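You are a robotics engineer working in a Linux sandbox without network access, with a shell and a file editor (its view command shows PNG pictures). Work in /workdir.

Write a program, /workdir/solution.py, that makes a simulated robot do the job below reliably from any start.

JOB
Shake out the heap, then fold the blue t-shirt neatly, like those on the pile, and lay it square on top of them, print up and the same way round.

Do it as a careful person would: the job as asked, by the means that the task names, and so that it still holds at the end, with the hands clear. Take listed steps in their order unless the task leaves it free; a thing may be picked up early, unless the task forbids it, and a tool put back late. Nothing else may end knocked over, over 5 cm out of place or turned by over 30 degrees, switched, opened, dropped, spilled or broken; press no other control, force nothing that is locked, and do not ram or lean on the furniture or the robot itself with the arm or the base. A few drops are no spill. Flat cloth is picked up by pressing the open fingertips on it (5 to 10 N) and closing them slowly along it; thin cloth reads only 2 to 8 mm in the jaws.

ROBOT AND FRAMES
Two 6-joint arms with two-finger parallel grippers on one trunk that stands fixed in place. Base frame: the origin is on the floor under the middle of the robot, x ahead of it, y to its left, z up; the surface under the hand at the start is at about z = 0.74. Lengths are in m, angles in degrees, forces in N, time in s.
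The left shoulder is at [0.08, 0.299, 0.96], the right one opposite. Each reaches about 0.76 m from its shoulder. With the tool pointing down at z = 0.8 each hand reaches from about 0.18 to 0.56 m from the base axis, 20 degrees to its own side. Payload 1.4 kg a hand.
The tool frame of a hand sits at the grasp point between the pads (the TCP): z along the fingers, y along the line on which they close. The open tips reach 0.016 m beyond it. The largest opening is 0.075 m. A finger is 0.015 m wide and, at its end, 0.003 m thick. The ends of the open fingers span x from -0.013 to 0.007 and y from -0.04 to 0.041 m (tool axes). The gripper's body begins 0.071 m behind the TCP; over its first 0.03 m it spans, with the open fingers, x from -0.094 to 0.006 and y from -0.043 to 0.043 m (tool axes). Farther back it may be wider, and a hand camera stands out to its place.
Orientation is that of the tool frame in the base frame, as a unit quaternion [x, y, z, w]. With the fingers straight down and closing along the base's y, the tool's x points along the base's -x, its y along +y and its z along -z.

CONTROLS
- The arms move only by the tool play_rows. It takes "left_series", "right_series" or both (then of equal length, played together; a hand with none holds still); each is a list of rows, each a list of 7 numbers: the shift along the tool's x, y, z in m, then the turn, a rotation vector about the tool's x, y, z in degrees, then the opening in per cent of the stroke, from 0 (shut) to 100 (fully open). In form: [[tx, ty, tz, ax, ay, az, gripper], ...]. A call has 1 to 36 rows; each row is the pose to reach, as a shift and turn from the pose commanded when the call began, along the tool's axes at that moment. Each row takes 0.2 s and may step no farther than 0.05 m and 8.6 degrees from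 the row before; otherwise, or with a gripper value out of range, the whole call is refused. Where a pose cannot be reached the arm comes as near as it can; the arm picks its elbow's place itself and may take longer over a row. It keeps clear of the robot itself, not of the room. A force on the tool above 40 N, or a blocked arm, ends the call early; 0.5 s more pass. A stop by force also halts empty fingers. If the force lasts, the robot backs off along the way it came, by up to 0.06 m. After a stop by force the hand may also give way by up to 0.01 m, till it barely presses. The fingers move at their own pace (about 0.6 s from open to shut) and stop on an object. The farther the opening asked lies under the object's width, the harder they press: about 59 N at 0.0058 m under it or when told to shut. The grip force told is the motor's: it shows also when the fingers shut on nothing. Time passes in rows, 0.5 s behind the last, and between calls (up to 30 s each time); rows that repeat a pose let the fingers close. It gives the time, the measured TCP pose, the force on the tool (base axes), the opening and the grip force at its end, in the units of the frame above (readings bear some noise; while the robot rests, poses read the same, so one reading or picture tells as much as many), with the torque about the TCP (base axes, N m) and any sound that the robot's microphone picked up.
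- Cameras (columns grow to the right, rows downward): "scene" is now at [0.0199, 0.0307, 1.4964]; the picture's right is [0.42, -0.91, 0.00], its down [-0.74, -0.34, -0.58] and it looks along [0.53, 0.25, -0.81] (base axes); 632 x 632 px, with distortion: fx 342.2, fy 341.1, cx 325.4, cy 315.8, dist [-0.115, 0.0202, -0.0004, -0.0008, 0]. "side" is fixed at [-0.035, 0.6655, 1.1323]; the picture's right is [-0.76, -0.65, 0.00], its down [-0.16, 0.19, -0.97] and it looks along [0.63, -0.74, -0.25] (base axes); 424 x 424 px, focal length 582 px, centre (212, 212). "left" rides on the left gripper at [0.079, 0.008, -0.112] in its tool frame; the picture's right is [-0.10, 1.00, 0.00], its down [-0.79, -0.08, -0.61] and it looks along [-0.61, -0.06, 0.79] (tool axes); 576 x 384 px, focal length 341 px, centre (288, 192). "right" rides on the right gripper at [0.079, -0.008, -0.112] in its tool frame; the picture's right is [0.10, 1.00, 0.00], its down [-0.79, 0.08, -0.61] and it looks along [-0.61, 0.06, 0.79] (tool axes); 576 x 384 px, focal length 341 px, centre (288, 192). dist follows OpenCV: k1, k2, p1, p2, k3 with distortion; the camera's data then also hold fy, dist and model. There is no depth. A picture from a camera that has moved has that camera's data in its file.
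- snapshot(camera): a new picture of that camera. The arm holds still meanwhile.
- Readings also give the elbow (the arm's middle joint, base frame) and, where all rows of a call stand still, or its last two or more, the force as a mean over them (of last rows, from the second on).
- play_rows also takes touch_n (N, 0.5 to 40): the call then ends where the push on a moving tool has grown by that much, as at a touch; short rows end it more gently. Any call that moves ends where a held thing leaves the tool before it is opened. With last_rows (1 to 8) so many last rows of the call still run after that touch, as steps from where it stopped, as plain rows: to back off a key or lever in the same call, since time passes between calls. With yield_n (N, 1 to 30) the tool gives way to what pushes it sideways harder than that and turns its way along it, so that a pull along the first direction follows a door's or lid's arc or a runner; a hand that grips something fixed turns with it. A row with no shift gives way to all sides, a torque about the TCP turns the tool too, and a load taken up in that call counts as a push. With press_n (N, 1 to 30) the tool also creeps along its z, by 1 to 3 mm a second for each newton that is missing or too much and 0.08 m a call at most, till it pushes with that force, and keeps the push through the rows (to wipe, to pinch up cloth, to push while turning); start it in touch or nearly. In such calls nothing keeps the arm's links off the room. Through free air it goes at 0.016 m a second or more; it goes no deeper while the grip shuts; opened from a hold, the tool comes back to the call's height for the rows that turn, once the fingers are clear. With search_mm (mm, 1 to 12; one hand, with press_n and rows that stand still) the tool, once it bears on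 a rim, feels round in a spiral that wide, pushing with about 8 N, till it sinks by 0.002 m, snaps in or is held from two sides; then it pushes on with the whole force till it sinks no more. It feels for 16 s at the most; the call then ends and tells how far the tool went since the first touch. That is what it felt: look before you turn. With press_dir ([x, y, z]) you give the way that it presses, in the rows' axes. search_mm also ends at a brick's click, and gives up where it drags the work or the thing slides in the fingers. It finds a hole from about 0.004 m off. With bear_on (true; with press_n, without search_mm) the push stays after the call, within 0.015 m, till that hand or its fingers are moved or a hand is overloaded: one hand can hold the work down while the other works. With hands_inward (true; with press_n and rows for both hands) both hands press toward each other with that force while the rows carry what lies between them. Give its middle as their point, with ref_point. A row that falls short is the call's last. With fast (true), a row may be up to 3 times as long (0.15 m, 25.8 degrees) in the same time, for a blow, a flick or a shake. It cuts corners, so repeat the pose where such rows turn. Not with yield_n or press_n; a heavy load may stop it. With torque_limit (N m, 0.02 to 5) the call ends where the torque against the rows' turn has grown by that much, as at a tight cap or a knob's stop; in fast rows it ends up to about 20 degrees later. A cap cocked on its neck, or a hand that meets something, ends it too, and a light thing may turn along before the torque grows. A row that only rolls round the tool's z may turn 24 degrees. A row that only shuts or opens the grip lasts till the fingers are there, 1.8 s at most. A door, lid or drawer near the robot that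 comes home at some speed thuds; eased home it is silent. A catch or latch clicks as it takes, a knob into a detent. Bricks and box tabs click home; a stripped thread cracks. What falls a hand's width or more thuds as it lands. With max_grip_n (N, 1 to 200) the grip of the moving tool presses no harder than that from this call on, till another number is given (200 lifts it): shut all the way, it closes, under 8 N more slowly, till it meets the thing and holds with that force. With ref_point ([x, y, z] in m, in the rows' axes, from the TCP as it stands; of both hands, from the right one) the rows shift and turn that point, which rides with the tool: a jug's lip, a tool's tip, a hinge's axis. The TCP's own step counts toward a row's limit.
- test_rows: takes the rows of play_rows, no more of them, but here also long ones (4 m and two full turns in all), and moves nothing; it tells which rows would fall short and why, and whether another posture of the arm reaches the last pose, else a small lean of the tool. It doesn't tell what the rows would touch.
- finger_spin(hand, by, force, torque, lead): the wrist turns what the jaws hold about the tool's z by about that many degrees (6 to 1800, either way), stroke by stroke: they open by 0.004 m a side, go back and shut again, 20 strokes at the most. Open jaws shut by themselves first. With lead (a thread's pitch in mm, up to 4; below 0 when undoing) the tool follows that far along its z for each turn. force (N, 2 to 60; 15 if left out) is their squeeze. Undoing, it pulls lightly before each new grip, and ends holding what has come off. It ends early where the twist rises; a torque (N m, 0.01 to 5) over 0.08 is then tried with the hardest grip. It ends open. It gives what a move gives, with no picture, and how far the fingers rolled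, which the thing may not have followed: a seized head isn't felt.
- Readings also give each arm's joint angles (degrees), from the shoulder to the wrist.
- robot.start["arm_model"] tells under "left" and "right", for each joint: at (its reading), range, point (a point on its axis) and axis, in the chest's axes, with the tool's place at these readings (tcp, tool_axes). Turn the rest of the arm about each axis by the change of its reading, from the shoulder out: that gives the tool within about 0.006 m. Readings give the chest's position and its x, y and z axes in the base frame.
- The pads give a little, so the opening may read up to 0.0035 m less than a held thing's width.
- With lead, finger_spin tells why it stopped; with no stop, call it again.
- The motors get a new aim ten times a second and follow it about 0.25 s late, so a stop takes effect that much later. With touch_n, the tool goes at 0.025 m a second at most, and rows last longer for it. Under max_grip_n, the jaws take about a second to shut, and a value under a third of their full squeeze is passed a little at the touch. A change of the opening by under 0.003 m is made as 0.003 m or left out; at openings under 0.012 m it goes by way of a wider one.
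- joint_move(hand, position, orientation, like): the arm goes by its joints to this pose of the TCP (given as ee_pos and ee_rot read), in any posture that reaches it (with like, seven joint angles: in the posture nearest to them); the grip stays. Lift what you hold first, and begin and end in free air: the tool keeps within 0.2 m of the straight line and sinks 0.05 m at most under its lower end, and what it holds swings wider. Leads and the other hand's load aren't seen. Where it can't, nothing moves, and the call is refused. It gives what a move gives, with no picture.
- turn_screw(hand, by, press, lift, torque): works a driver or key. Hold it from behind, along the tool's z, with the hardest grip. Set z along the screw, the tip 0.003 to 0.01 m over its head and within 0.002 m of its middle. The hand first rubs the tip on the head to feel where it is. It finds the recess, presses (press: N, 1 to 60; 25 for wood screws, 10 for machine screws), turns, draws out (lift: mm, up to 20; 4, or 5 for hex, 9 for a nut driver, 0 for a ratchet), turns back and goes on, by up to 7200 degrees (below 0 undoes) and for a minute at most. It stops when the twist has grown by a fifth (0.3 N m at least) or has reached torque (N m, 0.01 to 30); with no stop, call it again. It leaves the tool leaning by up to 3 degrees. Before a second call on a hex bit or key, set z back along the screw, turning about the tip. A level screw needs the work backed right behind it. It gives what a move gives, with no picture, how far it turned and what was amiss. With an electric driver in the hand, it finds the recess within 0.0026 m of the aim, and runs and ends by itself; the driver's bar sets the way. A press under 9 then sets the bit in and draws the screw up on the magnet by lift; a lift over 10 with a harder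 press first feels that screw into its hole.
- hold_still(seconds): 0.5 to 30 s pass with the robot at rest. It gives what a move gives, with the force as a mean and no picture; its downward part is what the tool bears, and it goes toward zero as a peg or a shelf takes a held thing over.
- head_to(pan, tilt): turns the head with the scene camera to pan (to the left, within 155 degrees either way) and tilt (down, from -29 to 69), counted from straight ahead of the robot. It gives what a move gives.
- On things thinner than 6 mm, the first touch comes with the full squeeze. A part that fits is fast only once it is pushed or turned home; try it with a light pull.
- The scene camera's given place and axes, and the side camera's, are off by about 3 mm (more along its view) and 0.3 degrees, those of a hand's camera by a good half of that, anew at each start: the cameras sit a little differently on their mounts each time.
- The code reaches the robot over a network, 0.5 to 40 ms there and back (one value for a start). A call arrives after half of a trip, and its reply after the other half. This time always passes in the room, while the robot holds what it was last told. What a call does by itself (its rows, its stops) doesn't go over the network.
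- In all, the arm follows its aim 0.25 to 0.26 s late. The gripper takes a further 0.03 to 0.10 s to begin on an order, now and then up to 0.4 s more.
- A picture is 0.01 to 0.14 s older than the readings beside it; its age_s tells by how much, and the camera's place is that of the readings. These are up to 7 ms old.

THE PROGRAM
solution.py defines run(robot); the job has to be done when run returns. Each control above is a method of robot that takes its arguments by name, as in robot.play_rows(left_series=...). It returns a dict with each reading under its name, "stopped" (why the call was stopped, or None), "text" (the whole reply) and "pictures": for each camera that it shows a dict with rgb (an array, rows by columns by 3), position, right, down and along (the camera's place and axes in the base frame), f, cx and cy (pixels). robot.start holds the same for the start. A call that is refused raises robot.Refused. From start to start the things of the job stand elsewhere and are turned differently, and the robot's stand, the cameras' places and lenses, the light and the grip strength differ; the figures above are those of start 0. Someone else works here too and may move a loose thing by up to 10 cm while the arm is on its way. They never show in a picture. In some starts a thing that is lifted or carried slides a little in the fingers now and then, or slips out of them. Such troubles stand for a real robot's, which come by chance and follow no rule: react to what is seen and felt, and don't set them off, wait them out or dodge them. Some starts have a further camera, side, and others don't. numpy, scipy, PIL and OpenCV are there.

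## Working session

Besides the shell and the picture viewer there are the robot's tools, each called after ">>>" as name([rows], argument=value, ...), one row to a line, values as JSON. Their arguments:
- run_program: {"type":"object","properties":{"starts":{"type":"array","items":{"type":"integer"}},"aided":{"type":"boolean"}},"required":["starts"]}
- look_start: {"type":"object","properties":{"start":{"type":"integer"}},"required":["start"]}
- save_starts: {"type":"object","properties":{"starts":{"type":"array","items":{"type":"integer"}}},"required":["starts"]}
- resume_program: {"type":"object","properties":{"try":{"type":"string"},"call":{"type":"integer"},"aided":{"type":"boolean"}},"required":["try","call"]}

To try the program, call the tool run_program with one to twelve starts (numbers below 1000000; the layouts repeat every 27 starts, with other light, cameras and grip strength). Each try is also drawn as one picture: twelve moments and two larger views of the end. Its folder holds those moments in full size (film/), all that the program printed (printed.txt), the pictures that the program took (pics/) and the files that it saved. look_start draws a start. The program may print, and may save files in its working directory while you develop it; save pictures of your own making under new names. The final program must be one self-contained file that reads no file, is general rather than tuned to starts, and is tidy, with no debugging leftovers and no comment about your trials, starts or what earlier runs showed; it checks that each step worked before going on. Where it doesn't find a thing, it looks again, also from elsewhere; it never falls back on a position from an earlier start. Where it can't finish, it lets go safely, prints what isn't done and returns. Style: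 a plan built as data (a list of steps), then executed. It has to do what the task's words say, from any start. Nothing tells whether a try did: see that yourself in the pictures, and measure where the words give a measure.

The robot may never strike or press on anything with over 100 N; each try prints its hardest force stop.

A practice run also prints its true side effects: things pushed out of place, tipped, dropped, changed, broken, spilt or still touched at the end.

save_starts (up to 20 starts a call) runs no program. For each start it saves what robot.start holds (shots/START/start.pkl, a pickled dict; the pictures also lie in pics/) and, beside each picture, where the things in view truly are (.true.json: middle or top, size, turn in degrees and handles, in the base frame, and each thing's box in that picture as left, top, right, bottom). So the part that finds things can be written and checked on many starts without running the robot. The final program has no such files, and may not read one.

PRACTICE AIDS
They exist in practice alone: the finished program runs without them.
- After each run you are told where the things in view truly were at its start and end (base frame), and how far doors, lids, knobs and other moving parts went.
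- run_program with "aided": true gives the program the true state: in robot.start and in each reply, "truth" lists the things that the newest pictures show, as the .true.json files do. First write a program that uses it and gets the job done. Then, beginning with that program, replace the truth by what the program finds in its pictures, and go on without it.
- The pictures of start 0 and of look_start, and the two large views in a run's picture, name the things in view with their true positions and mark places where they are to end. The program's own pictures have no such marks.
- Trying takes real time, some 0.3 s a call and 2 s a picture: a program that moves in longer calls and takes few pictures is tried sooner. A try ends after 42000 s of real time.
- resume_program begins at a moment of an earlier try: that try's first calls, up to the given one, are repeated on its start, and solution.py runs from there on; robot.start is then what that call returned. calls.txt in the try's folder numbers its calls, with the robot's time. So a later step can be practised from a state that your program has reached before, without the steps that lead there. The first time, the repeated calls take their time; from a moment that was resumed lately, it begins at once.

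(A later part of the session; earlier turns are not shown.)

```bash
cd /workdir && ls && ls dev runs && wc -l dev/p*.py solution.py && cat dev/p0_head.py dev/d_log.py dev/p1_arm.py
```

```text
dev
keep
pics
runs
shots
solution.py
start0
tmp
dev:
all.py
build.sh
buildx.sh
chain.py
d_exp1.py
d_log.py
d_resume.py
d_tail.py
e1.py
e2.py
e3.py
e4.py
e5.py
fin.py
geo.py
grid.py
ik.py
keep.sh
kin.py
lab.py
lib0.py
mock.py
mock2.py
mont.py
p0_head.py
p1_arm.py
p1_five_old.py
p1_old.py
p2_old.py
p2_see.py
p3_017_old.py
p3_018_old.py
p3_020_old.py
p3_flap_old.py
p3_job.py
p3_shoulder_old.py
p3_side_old.py
piles.pkl
pinches.py
seq.py
short.sh
sights.py
tops.py
vis0.py
x_swing.py

runs:
003_start10
004_start0
004_start10
004_start19
005_start0
005_start1
005_start10
005_start12
005_start14
005_start17
005_start19
005_start24
005_start3
005_start4
005_start7
005_start9
006_start0
006_start10
006_start14
006_start3
007_start3
008_start14
009_start1001
009_start1002
009_start1004
009_start1005
009_start1010
009_start1015
009_start1017
009_start13
009_start15
009_start23
009_start25
009_start8
010_start0
010_start1
010_start10
010_start13
010_start2
010_start3
010_start4
010_start5
010_start6
010_start7
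010_start8
010_start9
011_start0
011_start1
011_start10
011_start11
011_start15
011_start3
011_start4
011_start5
011_start6
011_start7
011_start8
011_start9
012_start0
013_start0
014_start4
015_start3
016_start0
016_start1
016_start10
016_start11
016_start13
016_start2
016_start3
016_start4
016_start5
016_start6
016_start7
016_start9
017_start0
017_start1
017_start10
017_start11
017_start13
017_start2
017_start3
017_start4
017_start5
017_start6
017_start7
017_start8
018_start0
019_start0
020_start0
    15 dev/p0_head.py
   247 dev/p1_arm.py
   235 dev/p1_five_old.py
   190 dev/p1_old.py
   264 dev/p2_old.py
   310 dev/p2_see.py
   419 dev/p3_017_old.py
   414 dev/p3_018_old.py
   432 dev/p3_020_old.py
   425 dev/p3_flap_old.py
   480 dev/p3_job.py
   382 dev/p3_shoulder_old.py
   406 dev/p3_side_old.py
    21 dev/pinches.py
  1104 solution.py
  5344 total
import itertools
import math

import cv2
import numpy as np
from scipy import ndimage
from scipy.optimize import least_squares
from scipy.spatial.distance import cdist
from scipy.spatial.transform import Rotation

TABLE, PILE_TOP = 0.74, 0.793
FOLDED, BOARD = np.array([0.244, 0.215]), np.array([0.30, 0.25])
HANDS = ("left", "right")


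import time, pickle, json, traceback
np.set_printoptions(precision=3, suppress=True, linewidth=200, legacy="1.25")
LOG = {"t0": time.time(), "n": 0, "moves": [], "looks": [], "time": 0, "limit": 170, "step": ""}
def log(*a):
    if a[0] == "STEP": LOG["step"] = a[1]
    with open("log.txt", "a") as f: print(*a, file=f)
class TimeUp(Exception): pass
class Counting:
    def __init__(s, r): s._r = r; s.start = r.start; s.Refused = r.Refused
    def __getattr__(s, name):
        def f(**kw):
            early = LOG["step"].startswith(("shake", "spread"))
            if early and LOG["time"] > LOG["limit"] and name == "snapshot": raise TimeUp()
            o = getattr(s._r, name)(**kw); LOG["n"] += 1; LOG["last"] = o; LOG["time"] = o.get("time", LOG["time"])
            if name == "joint_move": log("  #%d joint_move" % LOG["n"], o["time"])
            return o
        return f
def log_move(arms, paths, chunk):
    r = arms.reading
    s = f"  #{LOG['n']} t={r['time']} real={time.time()-LOG['t0']:.0f} rows={len(chunk)}" + (f" STOP={r['stopped']}" if r['stopped'] else "")
    gap = min(arm_gaps(row.get('left', arms.pose['left'])[None, :6], row.get('right', arms.pose['right'])[None, :6])[0, 0] for row in chunk)
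    if gap < 0.06: s += f" gap={gap:.3f}"
    for h in paths:
        s += f"\n      {h[0]} {arms.pose[h][:3]} y{arms.pose[h][3]:.0f} t{arms.pose[h][4]:.0f} b{arms.pose[h][5]:.0f} err={((arms.position(h)-arms.pose[h][:3])*1000).round().astype(int)} F={np.round(r[h+'_wrist_force']).astype(int)} w={arms.width(h)*1000:.1f}"
    extra = [l for l in r['text'].split('\n') if not l.startswith(('left_', 'right_', 'time', 'chest', 'head', 'left joints allow', 'right joints allow'))]
    if extra: s += f"\n      TEXT {extra}"
    log(s)
    LOG["moves"].append(dict(n=LOG['n'], rows=chunk, r={k: v for k, v in r.items() if k not in ('pictures', 'arm_model')}))
    pickle.dump(LOG["moves"], open("moves.pkl", "wb"))
def log_look(reply, tag=""):
    t = [t for t in reply.get("truth", []) if t["name"] == "blue t-shirt"]
    log(f"  #{LOG['n']} LOOK {tag}", *([{k: v for k, v in t[0].items() if k not in ("name", "corners")}] if t else []))
    LOG["looks"].append(dict(n=LOG['n'], tag=tag, truth=reply.get("truth"), r={k: v for k, v in reply.items() if k not in ('pictures', 'text', 'arm_model', 'truth')}))
    pickle.dump(LOG["looks"], open("looks.pkl", "wb"))


class Trouble(Exception):
    """A step did not work out."""


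def heading(vector):
    return math.degrees(math.atan2(vector[1], vector[0]))


def unit(angle):
    return np.array([math.cos(math.radians(angle)), math.sin(math.radians(angle))])


def wrap(angle):
    return (angle + 180) % 360 - 180


def distance(a, b):
    return float(np.linalg.norm(np.asarray(a) - b))


def to_base(origin, angle, points):
    """Points given along and to the left of a heading, in the base frame."""
    return origin + np.asarray(points) @ np.array([unit(angle), unit(angle + 90)])


def to_local(origin, angle, points):
    return (np.asarray(points) - origin) @ np.array([unit(angle), unit(angle + 90)]).T


# ---------------------------------------------------------------- arm geometry
# A pose is (x, y, z, yaw, tilt, bank): the fingertips are at x, y, z and pinch a ridge that runs along the heading yaw.
# The fingers lean from straight down by tilt toward that heading, and by bank about the ridge to its left.

SHOULDER = {"left": np.array([0.06, 0.3, 0.96]), "right": np.array([0.06, -0.3, 0.96])}
UPPER_ARM, FOREARM, FOREARM_BEND = 0.264, math.hypot(0.245, 0.06), math.atan2(0.06, 0.245)
JOINT_LOW, JOINT_HIGH = np.array([-140, -60, 6, -82, 10, -110]), np.array([140, 110, 164, 82, 170, 110])
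PLATE_LOW, PLATE_HIGH = np.array([-0.3, -0.42, 0.765]), np.array([0.157, 0.42, 0.842])
HAND_POINTS = np.array([[0, 0, -0.016], [-0.02, 0, -0.061], [-0.042, 0, -0.106], [-0.044, 0, -0.146], [0.079, 0, -0.128]])
RADII_AT_PLATE = np.array([0.04] * 4 + [0.069] * 2 + [0.033, 0.059, 0.059, 0.068, 0.058])
RADII_AT_ARM = np.array([0.075, 0.051, 0.051, 0.051, 0.03, 0.064, 0.025, 0.028, 0.039, 0.044, 0.008])
PINCH_REACH, FINGERTIP, WIDE_GAP, CLOSE_GAP = 0.675, 0.016, 0.035, 0.022


def tool_axes(poses):
    return Rotation.from_euler("ZXY", poses[..., [3, 5, 4]] * [1, 1, -1] + [0, 0, 180], degrees=True).as_matrix()


def tool_frame(pose):
    """Place and axes of the tool frame at a pose."""
    axes = tool_axes(pose)
    return pose[:3] - FINGERTIP * axes[:, 2], axes


def turn_between(a, b):
    """The most that the tool turns while its angles change evenly from one pose to another."""
    yaw, tilt, bank = (b - a)[3:6]
    return math.sqrt(yaw**2 + tilt**2 + bank**2 + max(0, *(-2 * yaw * tilt * math.sin(math.radians(pose[5])) for pose in (a, b))))


def solve_arm(hand, poses):
    """Joint angles, spare reach, and points along the forearm and hand."""
    axes = tool_axes(poses)
    x, y, z = np.moveaxis(axes, -1, 0)
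    wrist = poses[:, :3] - 0.1823 * z - 0.044 * x - SHOULDER[hand]
    swing = np.arctan2(wrist[:, 1], wrist[:, 0])
    out, up = np.stack([np.cos(swing), np.sin(swing), 0 * swing], axis=-1), np.array([0.0, 0.0, 1.0])
    aside = np.arcsin(np.clip(z[:, 1] * out[:, 0] - z[:, 0] * out[:, 1], -1, 1))
    pitch = np.arctan2(-z[:, 2], (z * out).sum(axis=1))
    r, h = (wrist * out).sum(axis=1) - 0.02 - 0.074 * np.cos(pitch), wrist[:, 2] + 0.074 * np.sin(pitch)
    d = np.clip(np.hypot(r, h), 0.02, UPPER_ARM + FOREARM - 1e-6)
    upper = np.arctan2(h, r) + np.arccos((UPPER_ARM**2 + d * d - FOREARM**2) / (2 * UPPER_ARM * d))
    fore = upper - np.arccos((d * d - UPPER_ARM**2 - FOREARM**2) / (2 * UPPER_ARM * FOREARM)) - FOREARM_BEND
    level = -out * np.sin(pitch)[:, None] - up * np.cos(pitch)[:, None]
    roll = np.arctan2(-(y * level).sum(axis=1), (x * level).sum(axis=1))
    joints = np.degrees(np.stack([swing, np.pi / 2 - upper, upper - fore, pitch + fore, np.pi / 2 + aside, roll], axis=-1))
    elbow = out * (0.02 + UPPER_ARM * np.cos(upper))[:, None] + up * UPPER_ARM * np.sin(upper)[:, None]
    forearm_end = out * (r + 0.02)[:, None] + up * h[:, None]
    arm = np.stack([elbow + t * (forearm_end - elbow) for t in (0, 0.25, 0.5, 0.75, 1)] + [wrist], axis=1)
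    points = np.concatenate([SHOULDER[hand] + arm, poses[:, None, :3] + np.einsum("kj,nij->nki", HAND_POINTS, axes)], axis=1)
    return joints, UPPER_ARM + FOREARM - np.hypot(r, h), points


def arm_gaps(left_poses, right_poses):
    """The gap between the arms for each left pose (rows) with each right pose (columns)."""
    left, right = solve_arm("left", left_poses)[2], solve_arm("right", right_poses)[2]
    gaps = cdist(left.reshape(-1, 3), right.reshape(-1, 3)).reshape(*left.shape[:2], *right.shape[:2])
    return (gaps - RADII_AT_ARM[:, None, None] - RADII_AT_ARM).min(axis=(1, 3))


TURNS = np.array(sorted(((0, 0, 0, yaw, tilt, 0) for yaw in range(-120, 121, 6) for tilt in range(-120, 121, 3)), key=np.linalg.norm), float)
BANKED_TURNS = np.array(sorted(((0, 0, 0, *turn) for turn in itertools.product(range(-60, 61, 6), repeat=3)), key=np.linalg.norm), float)


def facing(hand, point, z, tilt=8.0, yaw=None):
    """A pose over a point with the hand facing away from its shoulder, or turned from there toward yaw."""
    away = heading(np.asarray(point[:2]) - SHOULDER[hand][:2])
    return np.array([point[0], point[1], z, away + (0 if yaw is None else np.clip(yaw - away, -95, 95)), tilt, 0])


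def leaning(hand, point, z, lean, yaw):
    """A pose over a point with the fingers leaning away from the shoulder and their ridge along yaw."""
    along, left = math.sin(math.radians(lean)) * unit(heading(point - SHOULDER[hand][:2]) - yaw)
    return np.array([*point, z, yaw, math.degrees(math.asin(along)), heading([math.cos(math.radians(lean)), left])])


# ---------------------------------------------------------------- moving

class Arms:
    """Plays paths of poses and keeps track of what each hand was last told."""

    def __init__(self, robot):
        self.robot, self.reading = robot, robot.start
        self.pose, self.frame, self.unsure, self.pile, self.gap = {}, {}, set(), None, WIDE_GAP
        self.opening = {hand: 100.0 if self.width(hand) > 0.01 else 0.0 for hand in HANDS}
        for hand in HANDS:
            self.adopt_reading(hand)

    def position(self, hand):
        return self.reading[hand + "_ee_pos"] + Rotation.from_quat(self.reading[hand + "_ee_rot"]).apply([0, 0, FINGERTIP])

    def width(self, hand):
        return self.reading[hand + "_gripper_width"]

    def holds(self, hand):
        return self.opening[hand] < 10 and self.width(hand) > 0.0007

    def adopt_reading(self, hand):
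        turn = Rotation.from_quat(self.reading[hand + "_ee_rot"])
        yaw, bank, pitch = turn.as_euler("ZXY", degrees=True)
        self.pose[hand] = np.array([*self.position(hand), yaw, wrap(180 - pitch), bank])
        self.frame[hand] = (np.array(self.reading[hand + "_ee_pos"]), turn.as_matrix())
        self.unsure.add(hand)

    def anchor(self, hand):
        """Tells a hand its pose outright, so that later shifts start from a known place."""
        place, axes = self.frame[hand]
        self.reading = self.robot.joint_move(hand=hand, position=place.tolist(), orientation=Rotation.from_matrix(axes).as_quat().tolist())
        self.unsure.discard(hand)

    def allowed(self, hand, poses):
        """Which poses are in reach and keep the hand off table, pile, base plate and its own shoulder."""
        joints, spare, points = solve_arm(hand, poses)
        to_plate = np.linalg.norm(points - np.clip(points, PLATE_LOW, PLATE_HIGH), axis=-1) - RADII_AT_PLATE
        camera = points[:, -1, 2] + np.maximum(TABLE - poses[:, 2], 0)
        over_pile = self.pile is not None and np.all(np.abs(to_local(*self.pile, points[:, -1, :2])) < FOLDED / 2 + 0.04, axis=1)
        return ((spare > 0.006) & (np.abs(poses[:, 4] - 55) < 71) & (np.abs(poses[:, 5]) < 85) & np.all((joints > JOINT_LOW) & (joints < JOINT_HIGH), axis=1)
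                & (to_plate.min(axis=1) > 0.008) & (camera > np.where(over_pile, PILE_TOP, TABLE) + 0.038)
                & (np.linalg.norm(points[:, 4:] - SHOULDER[hand], axis=-1).min(axis=1) > 0.12))

    def near_poses(self, hand, pose, count):
        """Some allowed poses at this place, the least turned first; if there are none, at the nearest place with some."""
        pose, turns = np.array(pose, float), BANKED_TURNS if abs(pose[5]) > 5 else TURNS
        for _ in range(40):
            options = np.empty((0, 6))
            for some in np.split(turns, [200, 1000]):
                options = np.vstack([options, (pose + some)[self.allowed(hand, pose + some)]])
                if len(options) >= count:
                    break
            if len(options):
                return options[:count]
            away = pose[:2] - SHOULDER[hand][:2]
            pose[:2] += 0.006 * (-away / np.linalg.norm(away) if np.linalg.norm(away) > 0.5 else unit(0))
        raise Trouble(f"the {hand} hand cannot reach its place")

    def resolved(self, wishes):
        """Allowed poses near the wished ones that keep the arms apart, and the gap between the arms."""
        poses = {hand: np.array(wishes.get(hand, self.pose[hand]), float)[None] for hand in HANDS}
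        if all(self.allowed(hand, poses[hand])[0] for hand in wishes) and arm_gaps(*poses.values()) > self.gap:
            return {hand: poses[hand][0] for hand in wishes}, self.gap
        for count, stride in ((6, 1), (60, 1), (300, 5)):
            left, right = (self.near_poses(hand, poses[hand][0], count)[::stride] if hand in wishes else poses[hand] for hand in HANDS)
            gaps = arm_gaps(left, right)
            if gaps.max() > self.gap:
                break
        turned = [np.linalg.norm((some - poses[hand])[:, 3:], axis=1) for hand, some in zip(HANDS, (left, right))]
        cost = np.hypot(turned[0][:, None], turned[1]) + 3000 * np.maximum(self.gap - gaps, 0)
        i, j = np.unravel_index(np.argmin(cost), cost.shape)
        return {hand: pose for hand, pose in zip(HANDS, (left[i], right[j])) if hand in wishes}, gaps[i, j]

    def rows_through(self, paths, step, turn):
        """Pose and opening of each hand, row by row, along waypoints (pose, opening); None keeps what was."""
        def needed(a, b):
            return max(1, *(math.ceil(max(distance(a[hand][:3], b[hand][:3]) / step, turn_between(a[hand], b[hand]) / turn) - 0.03)
                            for hand in a))

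        def settled(row):
            poses = self.resolved({hand: state[:6] for hand, state in row.items()})[0]
            return {hand: np.append(poses[hand], row[hand][6]) for hand in row}

        def between(a, b, count):
            return [{hand: a[hand] + (b[hand] - a[hand]) * k / count for hand in a} for k in range(1, count + 1)]

        rows = [{hand: np.append(self.pose[hand], self.opening[hand]) for hand in paths}]
        for waypoint in zip(*paths.values()):
            goal = {hand: np.append(rows[-1][hand][:6] if pose is None else pose, rows[-1][hand][6] if opening is None else opening)
                    for hand, (pose, opening) in zip(paths, waypoint)}
            if all(pose is None for pose, _ in waypoint):
                rows.append(goal)
                continue
            goal = settled(goal)
            for row in [settled(row) for row in between(rows[-1], goal, needed(rows[-1], goal))[:-1]] + [goal]:
                rows += between(rows[-1], row, needed(rows[-1], row))
        return rows[1:]

    def play(self, paths, speed=0.225):
        """Moves the named hands together through their waypoints."""
        fast = speed > 0.24
        rows = self.rows_through(paths, speed * 0.2, min(24.0, 34 * speed) if fast else 8.0)
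        shortfalls = 0
        while rows:
            played = self.play_rows(rows[:36], fast)
            rows = rows[played:]
            if self.reading["stopped"]:
                raise Trouble(self.reading["stopped"])
            if "out of reach" in self.reading["text"]:
                shortfalls += 1
                if shortfalls > 4:
                    raise Trouble("an arm keeps falling short of its path")
                if rows:
                    rows[:1] = self.rows_through({hand: [(state[:6], state[6])] for hand, state in rows[0].items()},
                                                 speed * 0.2, 8.0)

    def play_rows(self, rows, fast):
        """Plays rows in one call and returns how many of them were played."""
        series = {}
        for hand in rows[0]:
            origin, axes = self.frame[hand]
            series[hand + "_series"] = [
                [*((tool_frame(row[hand])[0] - origin) @ axes).tolist(),
                 *Rotation.from_matrix(axes.T @ tool_axes(row[hand])).as_rotvec(degrees=True).tolist(),
                 float(np.clip(row[hand][6], 0, 100))] for row in rows]
        self.reading = self.robot.play_rows(**series, fast=fast)
        cut_short = self.reading["stopped"] or "out of reach" in self.reading["text"]
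        last = len(rows) - 1
        if cut_short:
            last = int(np.argmin([sum(distance(row[hand][:3], self.position(hand)) for hand in row) for row in rows]))
        for hand, state in rows[last].items():
            self.pose[hand], self.opening[hand], self.frame[hand] = state[:6].copy(), state[6], tool_frame(state)
        log_move(self, rows[0], rows)  # DEV
        if cut_short:
            for hand in rows[0]:
                self.adopt_reading(hand)
        return last + 1

    def shifted(self, hand, up=0.0, back=0.0):
        """The hand's pose, raised and drawn back along the fingers."""
        return self.pose[hand] + [*([0, 0, up] - back * tool_axes(self.pose[hand])[:, 2]), 0, 0, 0]
```

```bash
cd /workdir && cat dev/p2_see.py
```

```text
# ---------------------------------------------------------------- seeing

CELL, CORNER, CELLS = 0.002, np.array([0.1, -0.7]), (500, 750)
GRID = CORNER + CELL * np.stack(np.indices(CELLS), axis=-1)


def project(camera, points):
    """Pixel columns and rows of points in the base frame."""
    ray = np.asarray(points, float) - camera["position"]
    depth = np.maximum(ray @ camera["along"], 1e-3)
    x, y = ray @ camera["right"] / depth, ray @ camera["down"] / depth
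    k1, k2, p1, p2, k3 = camera.get("dist", np.zeros(5))
    r2 = np.minimum(x * x + y * y, 4.0)
    scale = 1 + r2 * (k1 + r2 * (k2 + r2 * k3))
    x, y = x * scale + 2 * p1 * x * y + p2 * (r2 + 2 * x * x), y * scale + p1 * (r2 + 2 * y * y) + 2 * p2 * x * y
    return np.stack([camera["f"] * x + camera["cx"], camera.get("fy", camera["f"]) * y + camera["cy"]], axis=-1)


def sample(camera, points):
    pixels = project(camera, points).astype(np.float32)
    picture = cv2.GaussianBlur(np.ascontiguousarray(camera["rgb"]).astype(np.float32), (0, 0), 0.6)
    return cv2.remap(picture, pixels[..., 0], pixels[..., 1], cv2.INTER_LINEAR)


def white_balance(camera):
    """Gains that give the green table top its standard colour."""
    colours = sample(camera, np.dstack([GRID, np.full(CELLS, TABLE)])[100:340:4, 250:600:4]).reshape(-1, 3)
    greens = colours[(colours[:, 1] > colours[:, 0]) & (colours[:, 1] > 1.05 * colours[:, 2])]
    return np.array([120.0, 148.0, 118.0]) / np.median(greens, axis=0) if len(greens) > 200 else np.ones(3)


def colours_in(picture, darkest=35):
    """Masks of blue cloth, yellow print, white and green table top."""
    r, g, b = np.moveaxis(picture, -1, 0)
    return {"blue": (b > 1.04 * g) & (b > 1.28 * r) & (b > 22),
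            "yellow": (r > 1.5 * b) & (g > 1.45 * b) & (r > 0.82 * g) & (r > 80),
            "white": (g < 1.1 * r) & (np.minimum(np.minimum(r, g), b) > 105),
            "green": (g > 1.1 * r) & (g > 1.06 * b) & (g > darkest)}


def colours_at(camera, points):
    return colours_in(sample(camera, points) * white_balance(camera))


def from_above(camera, z):
    return colours_at(camera, np.dstack([GRID, np.full(CELLS, z)]))


def disc(radius):
    size = 2 * round(radius / CELL) + 1
    return cv2.getStructuringElement(cv2.MORPH_ELLIPSE, (size, size))


def morph(mask, operation, radius):
    return cv2.morphologyEx(mask.astype(np.uint8), operation, disc(radius)) > 0


def area(mask):
    return mask.sum() * CELL**2


def patches(mask, least=0.002):
    """The connected parts of a mask with at least this area, largest first, their holes filled."""
    labels, count = ndimage.label(mask)
    sizes = np.bincount(labels.ravel(), minlength=count + 1)[1:] * CELL**2
    return [ndimage.binary_fill_holes(labels == k + 1) for k in np.argsort(-sizes) if sizes[k] >= least]


def hull(mask):
    filled = np.zeros(CELLS, np.uint8)
    cv2.fillConvexPoly(filled, cv2.convexHull(cv2.findNonZero(mask.astype(np.uint8))), 1)
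    return filled > 0


class Shape:
    """A region of the table as seen from above."""

    def __init__(self, mask):
        self.mask, self.points, self.area = mask, GRID[mask], area(mask)
        inside, outside = (cv2.distanceTransform(m.astype(np.uint8), cv2.DIST_L2, 5) for m in (mask, ~mask))
        self.field = CELL * np.where(mask, inside - 0.5, 0.5 - outside)
        contours = cv2.findContours(mask.astype(np.uint8), cv2.RETR_EXTERNAL, cv2.CHAIN_APPROX_NONE)[0]
        self.outline = CORNER + CELL * max(contours, key=len)[:, 0, ::-1]  # has the region on its left

    def depth(self, points):
        """How far inside the region points lie; below zero outside."""
        cells = (np.asarray(points) - CORNER) / CELL
        return ndimage.map_coordinates(self.field, cells.reshape(-1, 2).T, order=1, mode="nearest").reshape(cells.shape[:-1])

    def tip_at(self, point, radius=0.042):
        """A place to pinch, just inside the outline at a point."""
        return self.points[np.linalg.norm(self.points - point, axis=1) < radius].mean(axis=0)

    def tip_near(self, point):
        return self.tip_at(self.outline[np.argmin(np.linalg.norm(self.outline - point, axis=1))])

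    def tip_toward(self, angle):
        return self.tip_at(self.points[np.argmax(self.points @ unit(angle))])

    def far_cuff(self, angle):
        """A cuff at the far end toward a heading, known by the armpit's notch beside it, or None.

        Returns its corner, and 1 if the shoulder goes on to the left from there, else -1.
        """
        cover = cv2.filter2D(self.mask.astype(np.float32), -1, disc(0.032) / disc(0.032).sum())
        bulge = 0.52 - cover[tuple(np.round((self.outline - CORNER) / CELL).astype(int).T)]
        short = (self.outline @ unit(angle)).max() - self.outline @ unit(angle)
        found = []
        for k in np.flatnonzero((bulge == ndimage.maximum_filter1d(bulge, 25, mode="wrap")) & (bulge > 0.07) & (short < 0.04)):
            near = (k + np.arange(-90, 91)) % len(bulge)
            apart = np.linalg.norm(self.outline[near] - self.outline[k], axis=1)
            notch = (0.01 - bulge[near]).clip(0, 0.16) * (short[near] < 0.17) * np.exp(-((apart - 0.11) / 0.05) ** 2)
            found.append((min(bulge[k], 0.2) * notch.max(), k, 1 if np.argmax(notch) < 90 else -1))
        score, k, side = max(found, default=(0, 0, 0))
        log("  cuff score %.4f" % score, self.outline[k], side)  # DEV
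        return (self.outline[k], side) if score > 0.009 else None

    def collar_heading(self, sun, near_angle):
        """The heading from the middle of the print to the dip between the collar's two peaks."""
        turns, reaches = np.arange(-45, 46), np.arange(0.12, 0.22, 0.001)
        rays = sun + reaches[:, None, None] * np.array([unit(near_angle + turn) for turn in turns])
        reach = (self.depth(rays) / CELL + 0.5).clip(0, 1).sum(axis=0) * 0.001
        pattern = np.interp(np.abs(np.arange(-27, 28)), [0, 10, 18, 22, 27], [0.157, 0.162, 0.183, 0.177, 0.176])
        bend = np.vander(np.linspace(-1, 1, len(pattern)), 3)
        pattern -= bend @ np.linalg.lstsq(bend, pattern, rcond=None)[0]
        match = np.correlate(reach, pattern) / (pattern @ pattern) - (turns[27:-27] / 30) ** 2
        log("  collar match %.2f turn %d" % (match.max(), turns[27:-27][np.argmax(match)]))  # DEV
        return near_angle + turns[27:-27][np.argmax(match)]

    def inside_edges(self, frame, along, inset):
        """For each hand the point that lies so far inside its edge of the region, at one place along a frame."""
        own = frame.own(self.points)
        across = own[np.abs(own[:, 0] - along) < 0.015, 1]
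        return {"left": frame.at((along, across.max() - inset)), "right": frame.at((along, across.min() + inset))}

    def box(self, near_angle):
        """Middle, heading and size of the rectangle that fits best, turned about like near_angle."""
        angles = near_angle + np.arange(-45, 45, 0.5)
        spans = [np.percentile(to_local(0, angle, self.outline), [4, 96], axis=0) for angle in angles]
        gaps = [np.abs(to_local(0, angle, self.outline)[:, None] - span).min(axis=(1, 2)).clip(max=0.01).mean()
                for angle, span in zip(angles, spans)]
        best = int(np.argmin(gaps))
        return to_base(0, angles[best], spans[best].mean(axis=0)), angles[best], spans[best][1] - spans[best][0] + CELL


def cloth_in(colours, free):
    """Blue cloth together with its print."""
    large_white = morph(morph(colours["white"], cv2.MORPH_OPEN, 0.022), cv2.MORPH_DILATE, 0.02)
    ink = colours["yellow"] | (colours["white"] & free & ~large_white)
    return morph(colours["blue"] | (morph(colours["blue"] | ink, cv2.MORPH_CLOSE, 0.008) & morph(ink, cv2.MORPH_DILATE, 0.008)),
                 cv2.MORPH_OPEN, 0.003)


def slack_between(camera, left, right):
    """By how much the cloth that hangs between two points is longer than their span."""
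    drop = np.arange(-0.05, 0.35, 0.003)
    colours = colours_at(camera, (left + right) / 2 - drop[:, None, None] * [0, 0, 1])
    span, sag = distance(left, right), drop[np.argmax(colours["blue"] | colours["yellow"])]
    return math.hypot(span, 2 * max(sag, 0)) - span


def reading_error(camera, tip, marks):
    """How far fingertips truly lie from where they are read, judged by the borders of the cloth in their own camera.

    marks gives for each colour that borders on the blue its shape on the table and its height.
    """
    def grown(mask, pixels):
        return cv2.dilate(cv2.morphologyEx(mask.astype(np.uint8), cv2.MORPH_OPEN, np.ones((7, 7))), np.ones((2 * pixels + 1,) * 2)) > 0

    def on_cloth(colour, error):
        turn = Rotation.from_rotvec(error[3:])
        eye, turned = tip + error[:3] + turn.apply(camera["position"] - tip), turn.apply(rays[colour])
        return (eye + turned * (marks[colour][1] - eye[2]) / np.minimum(turned[:, 2:], -0.05))[:, :2]

    def misfits(error, slack):
        gaps = np.concatenate([marks[colour][0].depth(on_cloth(colour, error)) / (slack - 0.002 / rays[colour][:, 2]) for colour in rays])
        return np.append(np.sign(gaps) * np.sqrt(np.log1p(gaps**2) * 60 / max(len(gaps), 150)), error / usual)

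    colours = colours_in(cv2.GaussianBlur(camera["rgb"].astype(np.float32), (0, 0), 1.2) * white_balance(camera), darkest=60)
    colours["white"] &= ~grown(colours["yellow"], 14)
    error, usual, rays = np.zeros(6), np.array([0.015, 0.015, 0.012, 0.06, 0.06, 0.06]), {}
    for colour in marks:
        rows, columns = (a[::3] for a in np.nonzero(grown(colours[colour], 1) & ~grown(colours[colour], 0) & grown(colours["blue"], 10)))
        seen = camera["along"] + (np.outer(columns - camera["cx"], camera["right"]) + np.outer(rows - camera["cy"], camera["down"])) / camera["f"]
        rays[colour] = seen / np.linalg.norm(seen, axis=1, keepdims=True)
        rays[colour] = rays[colour][(np.linalg.norm(on_cloth(colour, error) - tip[:2], axis=1) < 0.27) & (rays[colour][:, 2] < -0.2)]
    for slack in (0.008, 0.0):
        error = least_squares(misfits, error, x_scale=usual, args=(slack,), max_nfev=25).x
    log("  located", (error[:3] * 1000).round(), np.degrees(error[3:]).round(1), "cost %.0f" % (misfits(error, 0) ** 2).sum(), [len(r) for r in rays.values()])  # DEV
    reading_error.seen = {colour: on_cloth(colour, error) for colour in rays}  # DEV
    return error[:3].clip(-0.03, 0.03)


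class Table:
    """The table top, the pile on it and the free room beside the pile."""

    def __init__(self, camera):
        colours = from_above(camera, TABLE)
        greens = patches(morph(colours["green"], cv2.MORPH_OPEN, 0.004), 0.1)
        if not greens:
            raise Trouble("the table is not in sight")
        self.top = hull(greens[0])
        self.top_depth = Shape(self.top).depth
        self.pile = self.find_pile(camera)
        taken = morph(self.top & colours["white"], cv2.MORPH_OPEN, 0.003)
        cloth = morph(cloth_in(colours, False) & self.top, cv2.MORPH_DILATE, 0.006)
        open_top = morph((colours["green"] | cloth) & self.top & ~taken, cv2.MORPH_OPEN, 0.004)
        self.board = np.all(np.abs(to_local(*self.pile, GRID) + [0.008, 0]) < BOARD / 2 + 0.004, axis=-1)
        behind_pile = np.all(np.abs(to_local(*self.pile, GRID)) < BOARD / 2 + 0.07, axis=-1) & ~colours["green"]
        self.taken = self.board | (behind_pile & hull(self.pile_seen(cloth)))
        self.free = Shape(patches(open_top | self.taken, 0.1)[0] & ~self.taken)

    def pile_seen(self, cloth):
        return min(patches(cloth, 0.015), key=lambda patch: np.linalg.norm(GRID[patch].mean(axis=0) - self.pile[0]))

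    def find_pile(self, camera):
        """Middle and collar heading of the stack of blue cloth that has a white board round it."""
        colours, found = from_above(camera, PILE_TOP - 0.021), []
        for patch in patches(cloth_in(colours, False) & morph(self.top, cv2.MORPH_DILATE, 0.03), 0.03):
            rim = morph(patch, cv2.MORPH_DILATE, 0.02) & ~patch
            sun = colours["yellow"] & patch
            if colours["white"][rim].mean() > 0.2 and area(sun) > 0.002:
                shape = Shape(patch)
                middle, angle, size = shape.box(heading(shape.points.mean(axis=0) - GRID[sun].mean(axis=0)))
                if np.all(np.abs(size - FOLDED) < 0.04):
                    found.append((middle + 0.002 * unit(angle), angle))
        if not found:
            raise Trouble("the pile is not in sight")
        return found[0]

    def shirt(self, camera, z=TABLE + 0.004):
        """The loose shirt, with the middle of the sun in its print if that shows."""
        colours = from_above(camera, z)
        room = morph(self.top, cv2.MORPH_DILATE, 0.03) & ~morph(self.taken, cv2.MORPH_DILATE, 0.004)
        parts = patches(cloth_in(colours, self.free.field > 0.012) & room, 0.008)
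        parts = [part for part in parts if self.top[part].mean() > 0.5]
        if not parts:
            raise Trouble("the shirt is not in sight")
        shirt = Shape(parts[0])
        sun = morph(colours["yellow"] & shirt.mask, cv2.MORPH_CLOSE, 0.008)
        shirt.sun, shirt.sun_area = GRID[sun].mean(axis=0) if area(sun) > 0.001 else None, area(sun)
        letters = morph(colours["white"] & (shirt.field > 0.01) & ~morph(sun, cv2.MORPH_DILATE, 0.008), cv2.MORPH_OPEN, 0.003)
        shirt.marks = {colour: (Shape(mask), z) for colour, mask in (("green", shirt.mask), ("yellow", sun), ("white", letters)) if mask.any()}
        return shirt


class Template:
    """Stretches of outline that have the cloth on their left."""

    def __init__(self, *stretches):
        points, normals = [], []
        for a, b in np.array([pair for corners in stretches for pair in zip(corners, corners[1:])]):
            count = max(2, round(np.linalg.norm(b - a) / 0.012))
            points += [a + (b - a) * (k + 0.5) / count for k in range(count)]
            normals += [unit(heading(b - a) + 90)] * count
        self.points, self.inward = np.array(points), np.array(normals)

    def misfit(self, shape, placings):
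        """The mean gap, each at most 0.015 m, between outline and template for rows of (x, y, angle)."""
        turn, gap = np.radians(placings[:, 2:]), 0.0
        for offset in (-0.006, 0.006):
            x, y = (self.points + offset * self.inward).T
            placed = np.stack([x * np.cos(turn) - y * np.sin(turn), x * np.sin(turn) + y * np.cos(turn)], axis=-1)
            gap = gap + np.abs(shape.depth(placings[:, None, :2] + placed) - offset) / 2
        return np.minimum(gap, 0.015).mean(axis=1)

    def fit(self, shape, near_angle):
        """Misfit and placing of the best match that is turned about like near_angle."""
        def placings(middles, angles):
            return np.vstack([np.column_stack([middles - to_base(0, angle, pivot), np.full(len(middles), angle)]) for angle in angles])

        pivot, found = self.points.mean(axis=0), []
        middles = GRID[::6, ::6][shape.field[::6, ::6] > 0.02]
        trials = placings(middles, near_angle + np.arange(-36, 37, 6.0))
        for best in trials[np.argsort(self.misfit(shape, trials))[:4]]:
            for size in (1.0, 1.0, 0.5, 0.5, 0.25, 0.25, 0.12):
                trials = placings(to_base(best[:2], best[2], pivot) + 0.005 * size * (np.array(list(np.ndindex(3, 3))) - 1),
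                                  best[2] + 2.5 * size * np.array([-1, 0, 1]))
                scores = self.misfit(shape, trials)
                best = trials[np.argmin(scores)]
            found.append((float(scores.min()), Placing(best[:2], best[2])))
        return min(found, key=lambda match: match[0])


class Placing:
    """Where the shirt's own coordinates (down from the collar, out to one side) lie on the table."""

    def __init__(self, origin, angle, side=1):
        self.origin, self.angle, self.side = np.array(origin), float(angle), float(side)

    def at(self, points):
        return to_base(self.origin, self.angle, np.asarray(points) * [1, self.side])

    def own(self, points):
        return to_local(self.origin, self.angle, points) * [1, self.side]

    def moved(self, down, out):
        return Placing(self.at((down, out)), self.angle, self.side)


BACK_NECK, COLLAR, SEAM = (0.02, 0.0), (0.0, 0.057), (0.04, 0.152)
CUFF_TOP, CUFF_LOW, ARMPIT, HEM = (0.125, 0.262), (0.21, 0.2), (0.195, 0.17), (0.47, 0.17)
LENGTH, HALF_WIDTH = HEM
BODY = Template([(0.3, -HALF_WIDTH), (LENGTH, -HALF_WIDTH), HEM, (0.3, HALF_WIDTH)])
SUN = (0.175, 0.0)
NEAR_PART = Template([(0.027, 0.12), COLLAR, BACK_NECK, (0.0, -0.057), (0.036, -0.14)],
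                     [(0.24, -HALF_WIDTH), (LENGTH, -HALF_WIDTH), (LENGTH, 0.08)])
ONE_SIDE = Template([(0.26, -HALF_WIDTH), (0.34, -HALF_WIDTH)], [(LENGTH, -HALF_WIDTH), (LENGTH, 0.06)], [(0.42, 0.103), (0.08, 0.103)])
```

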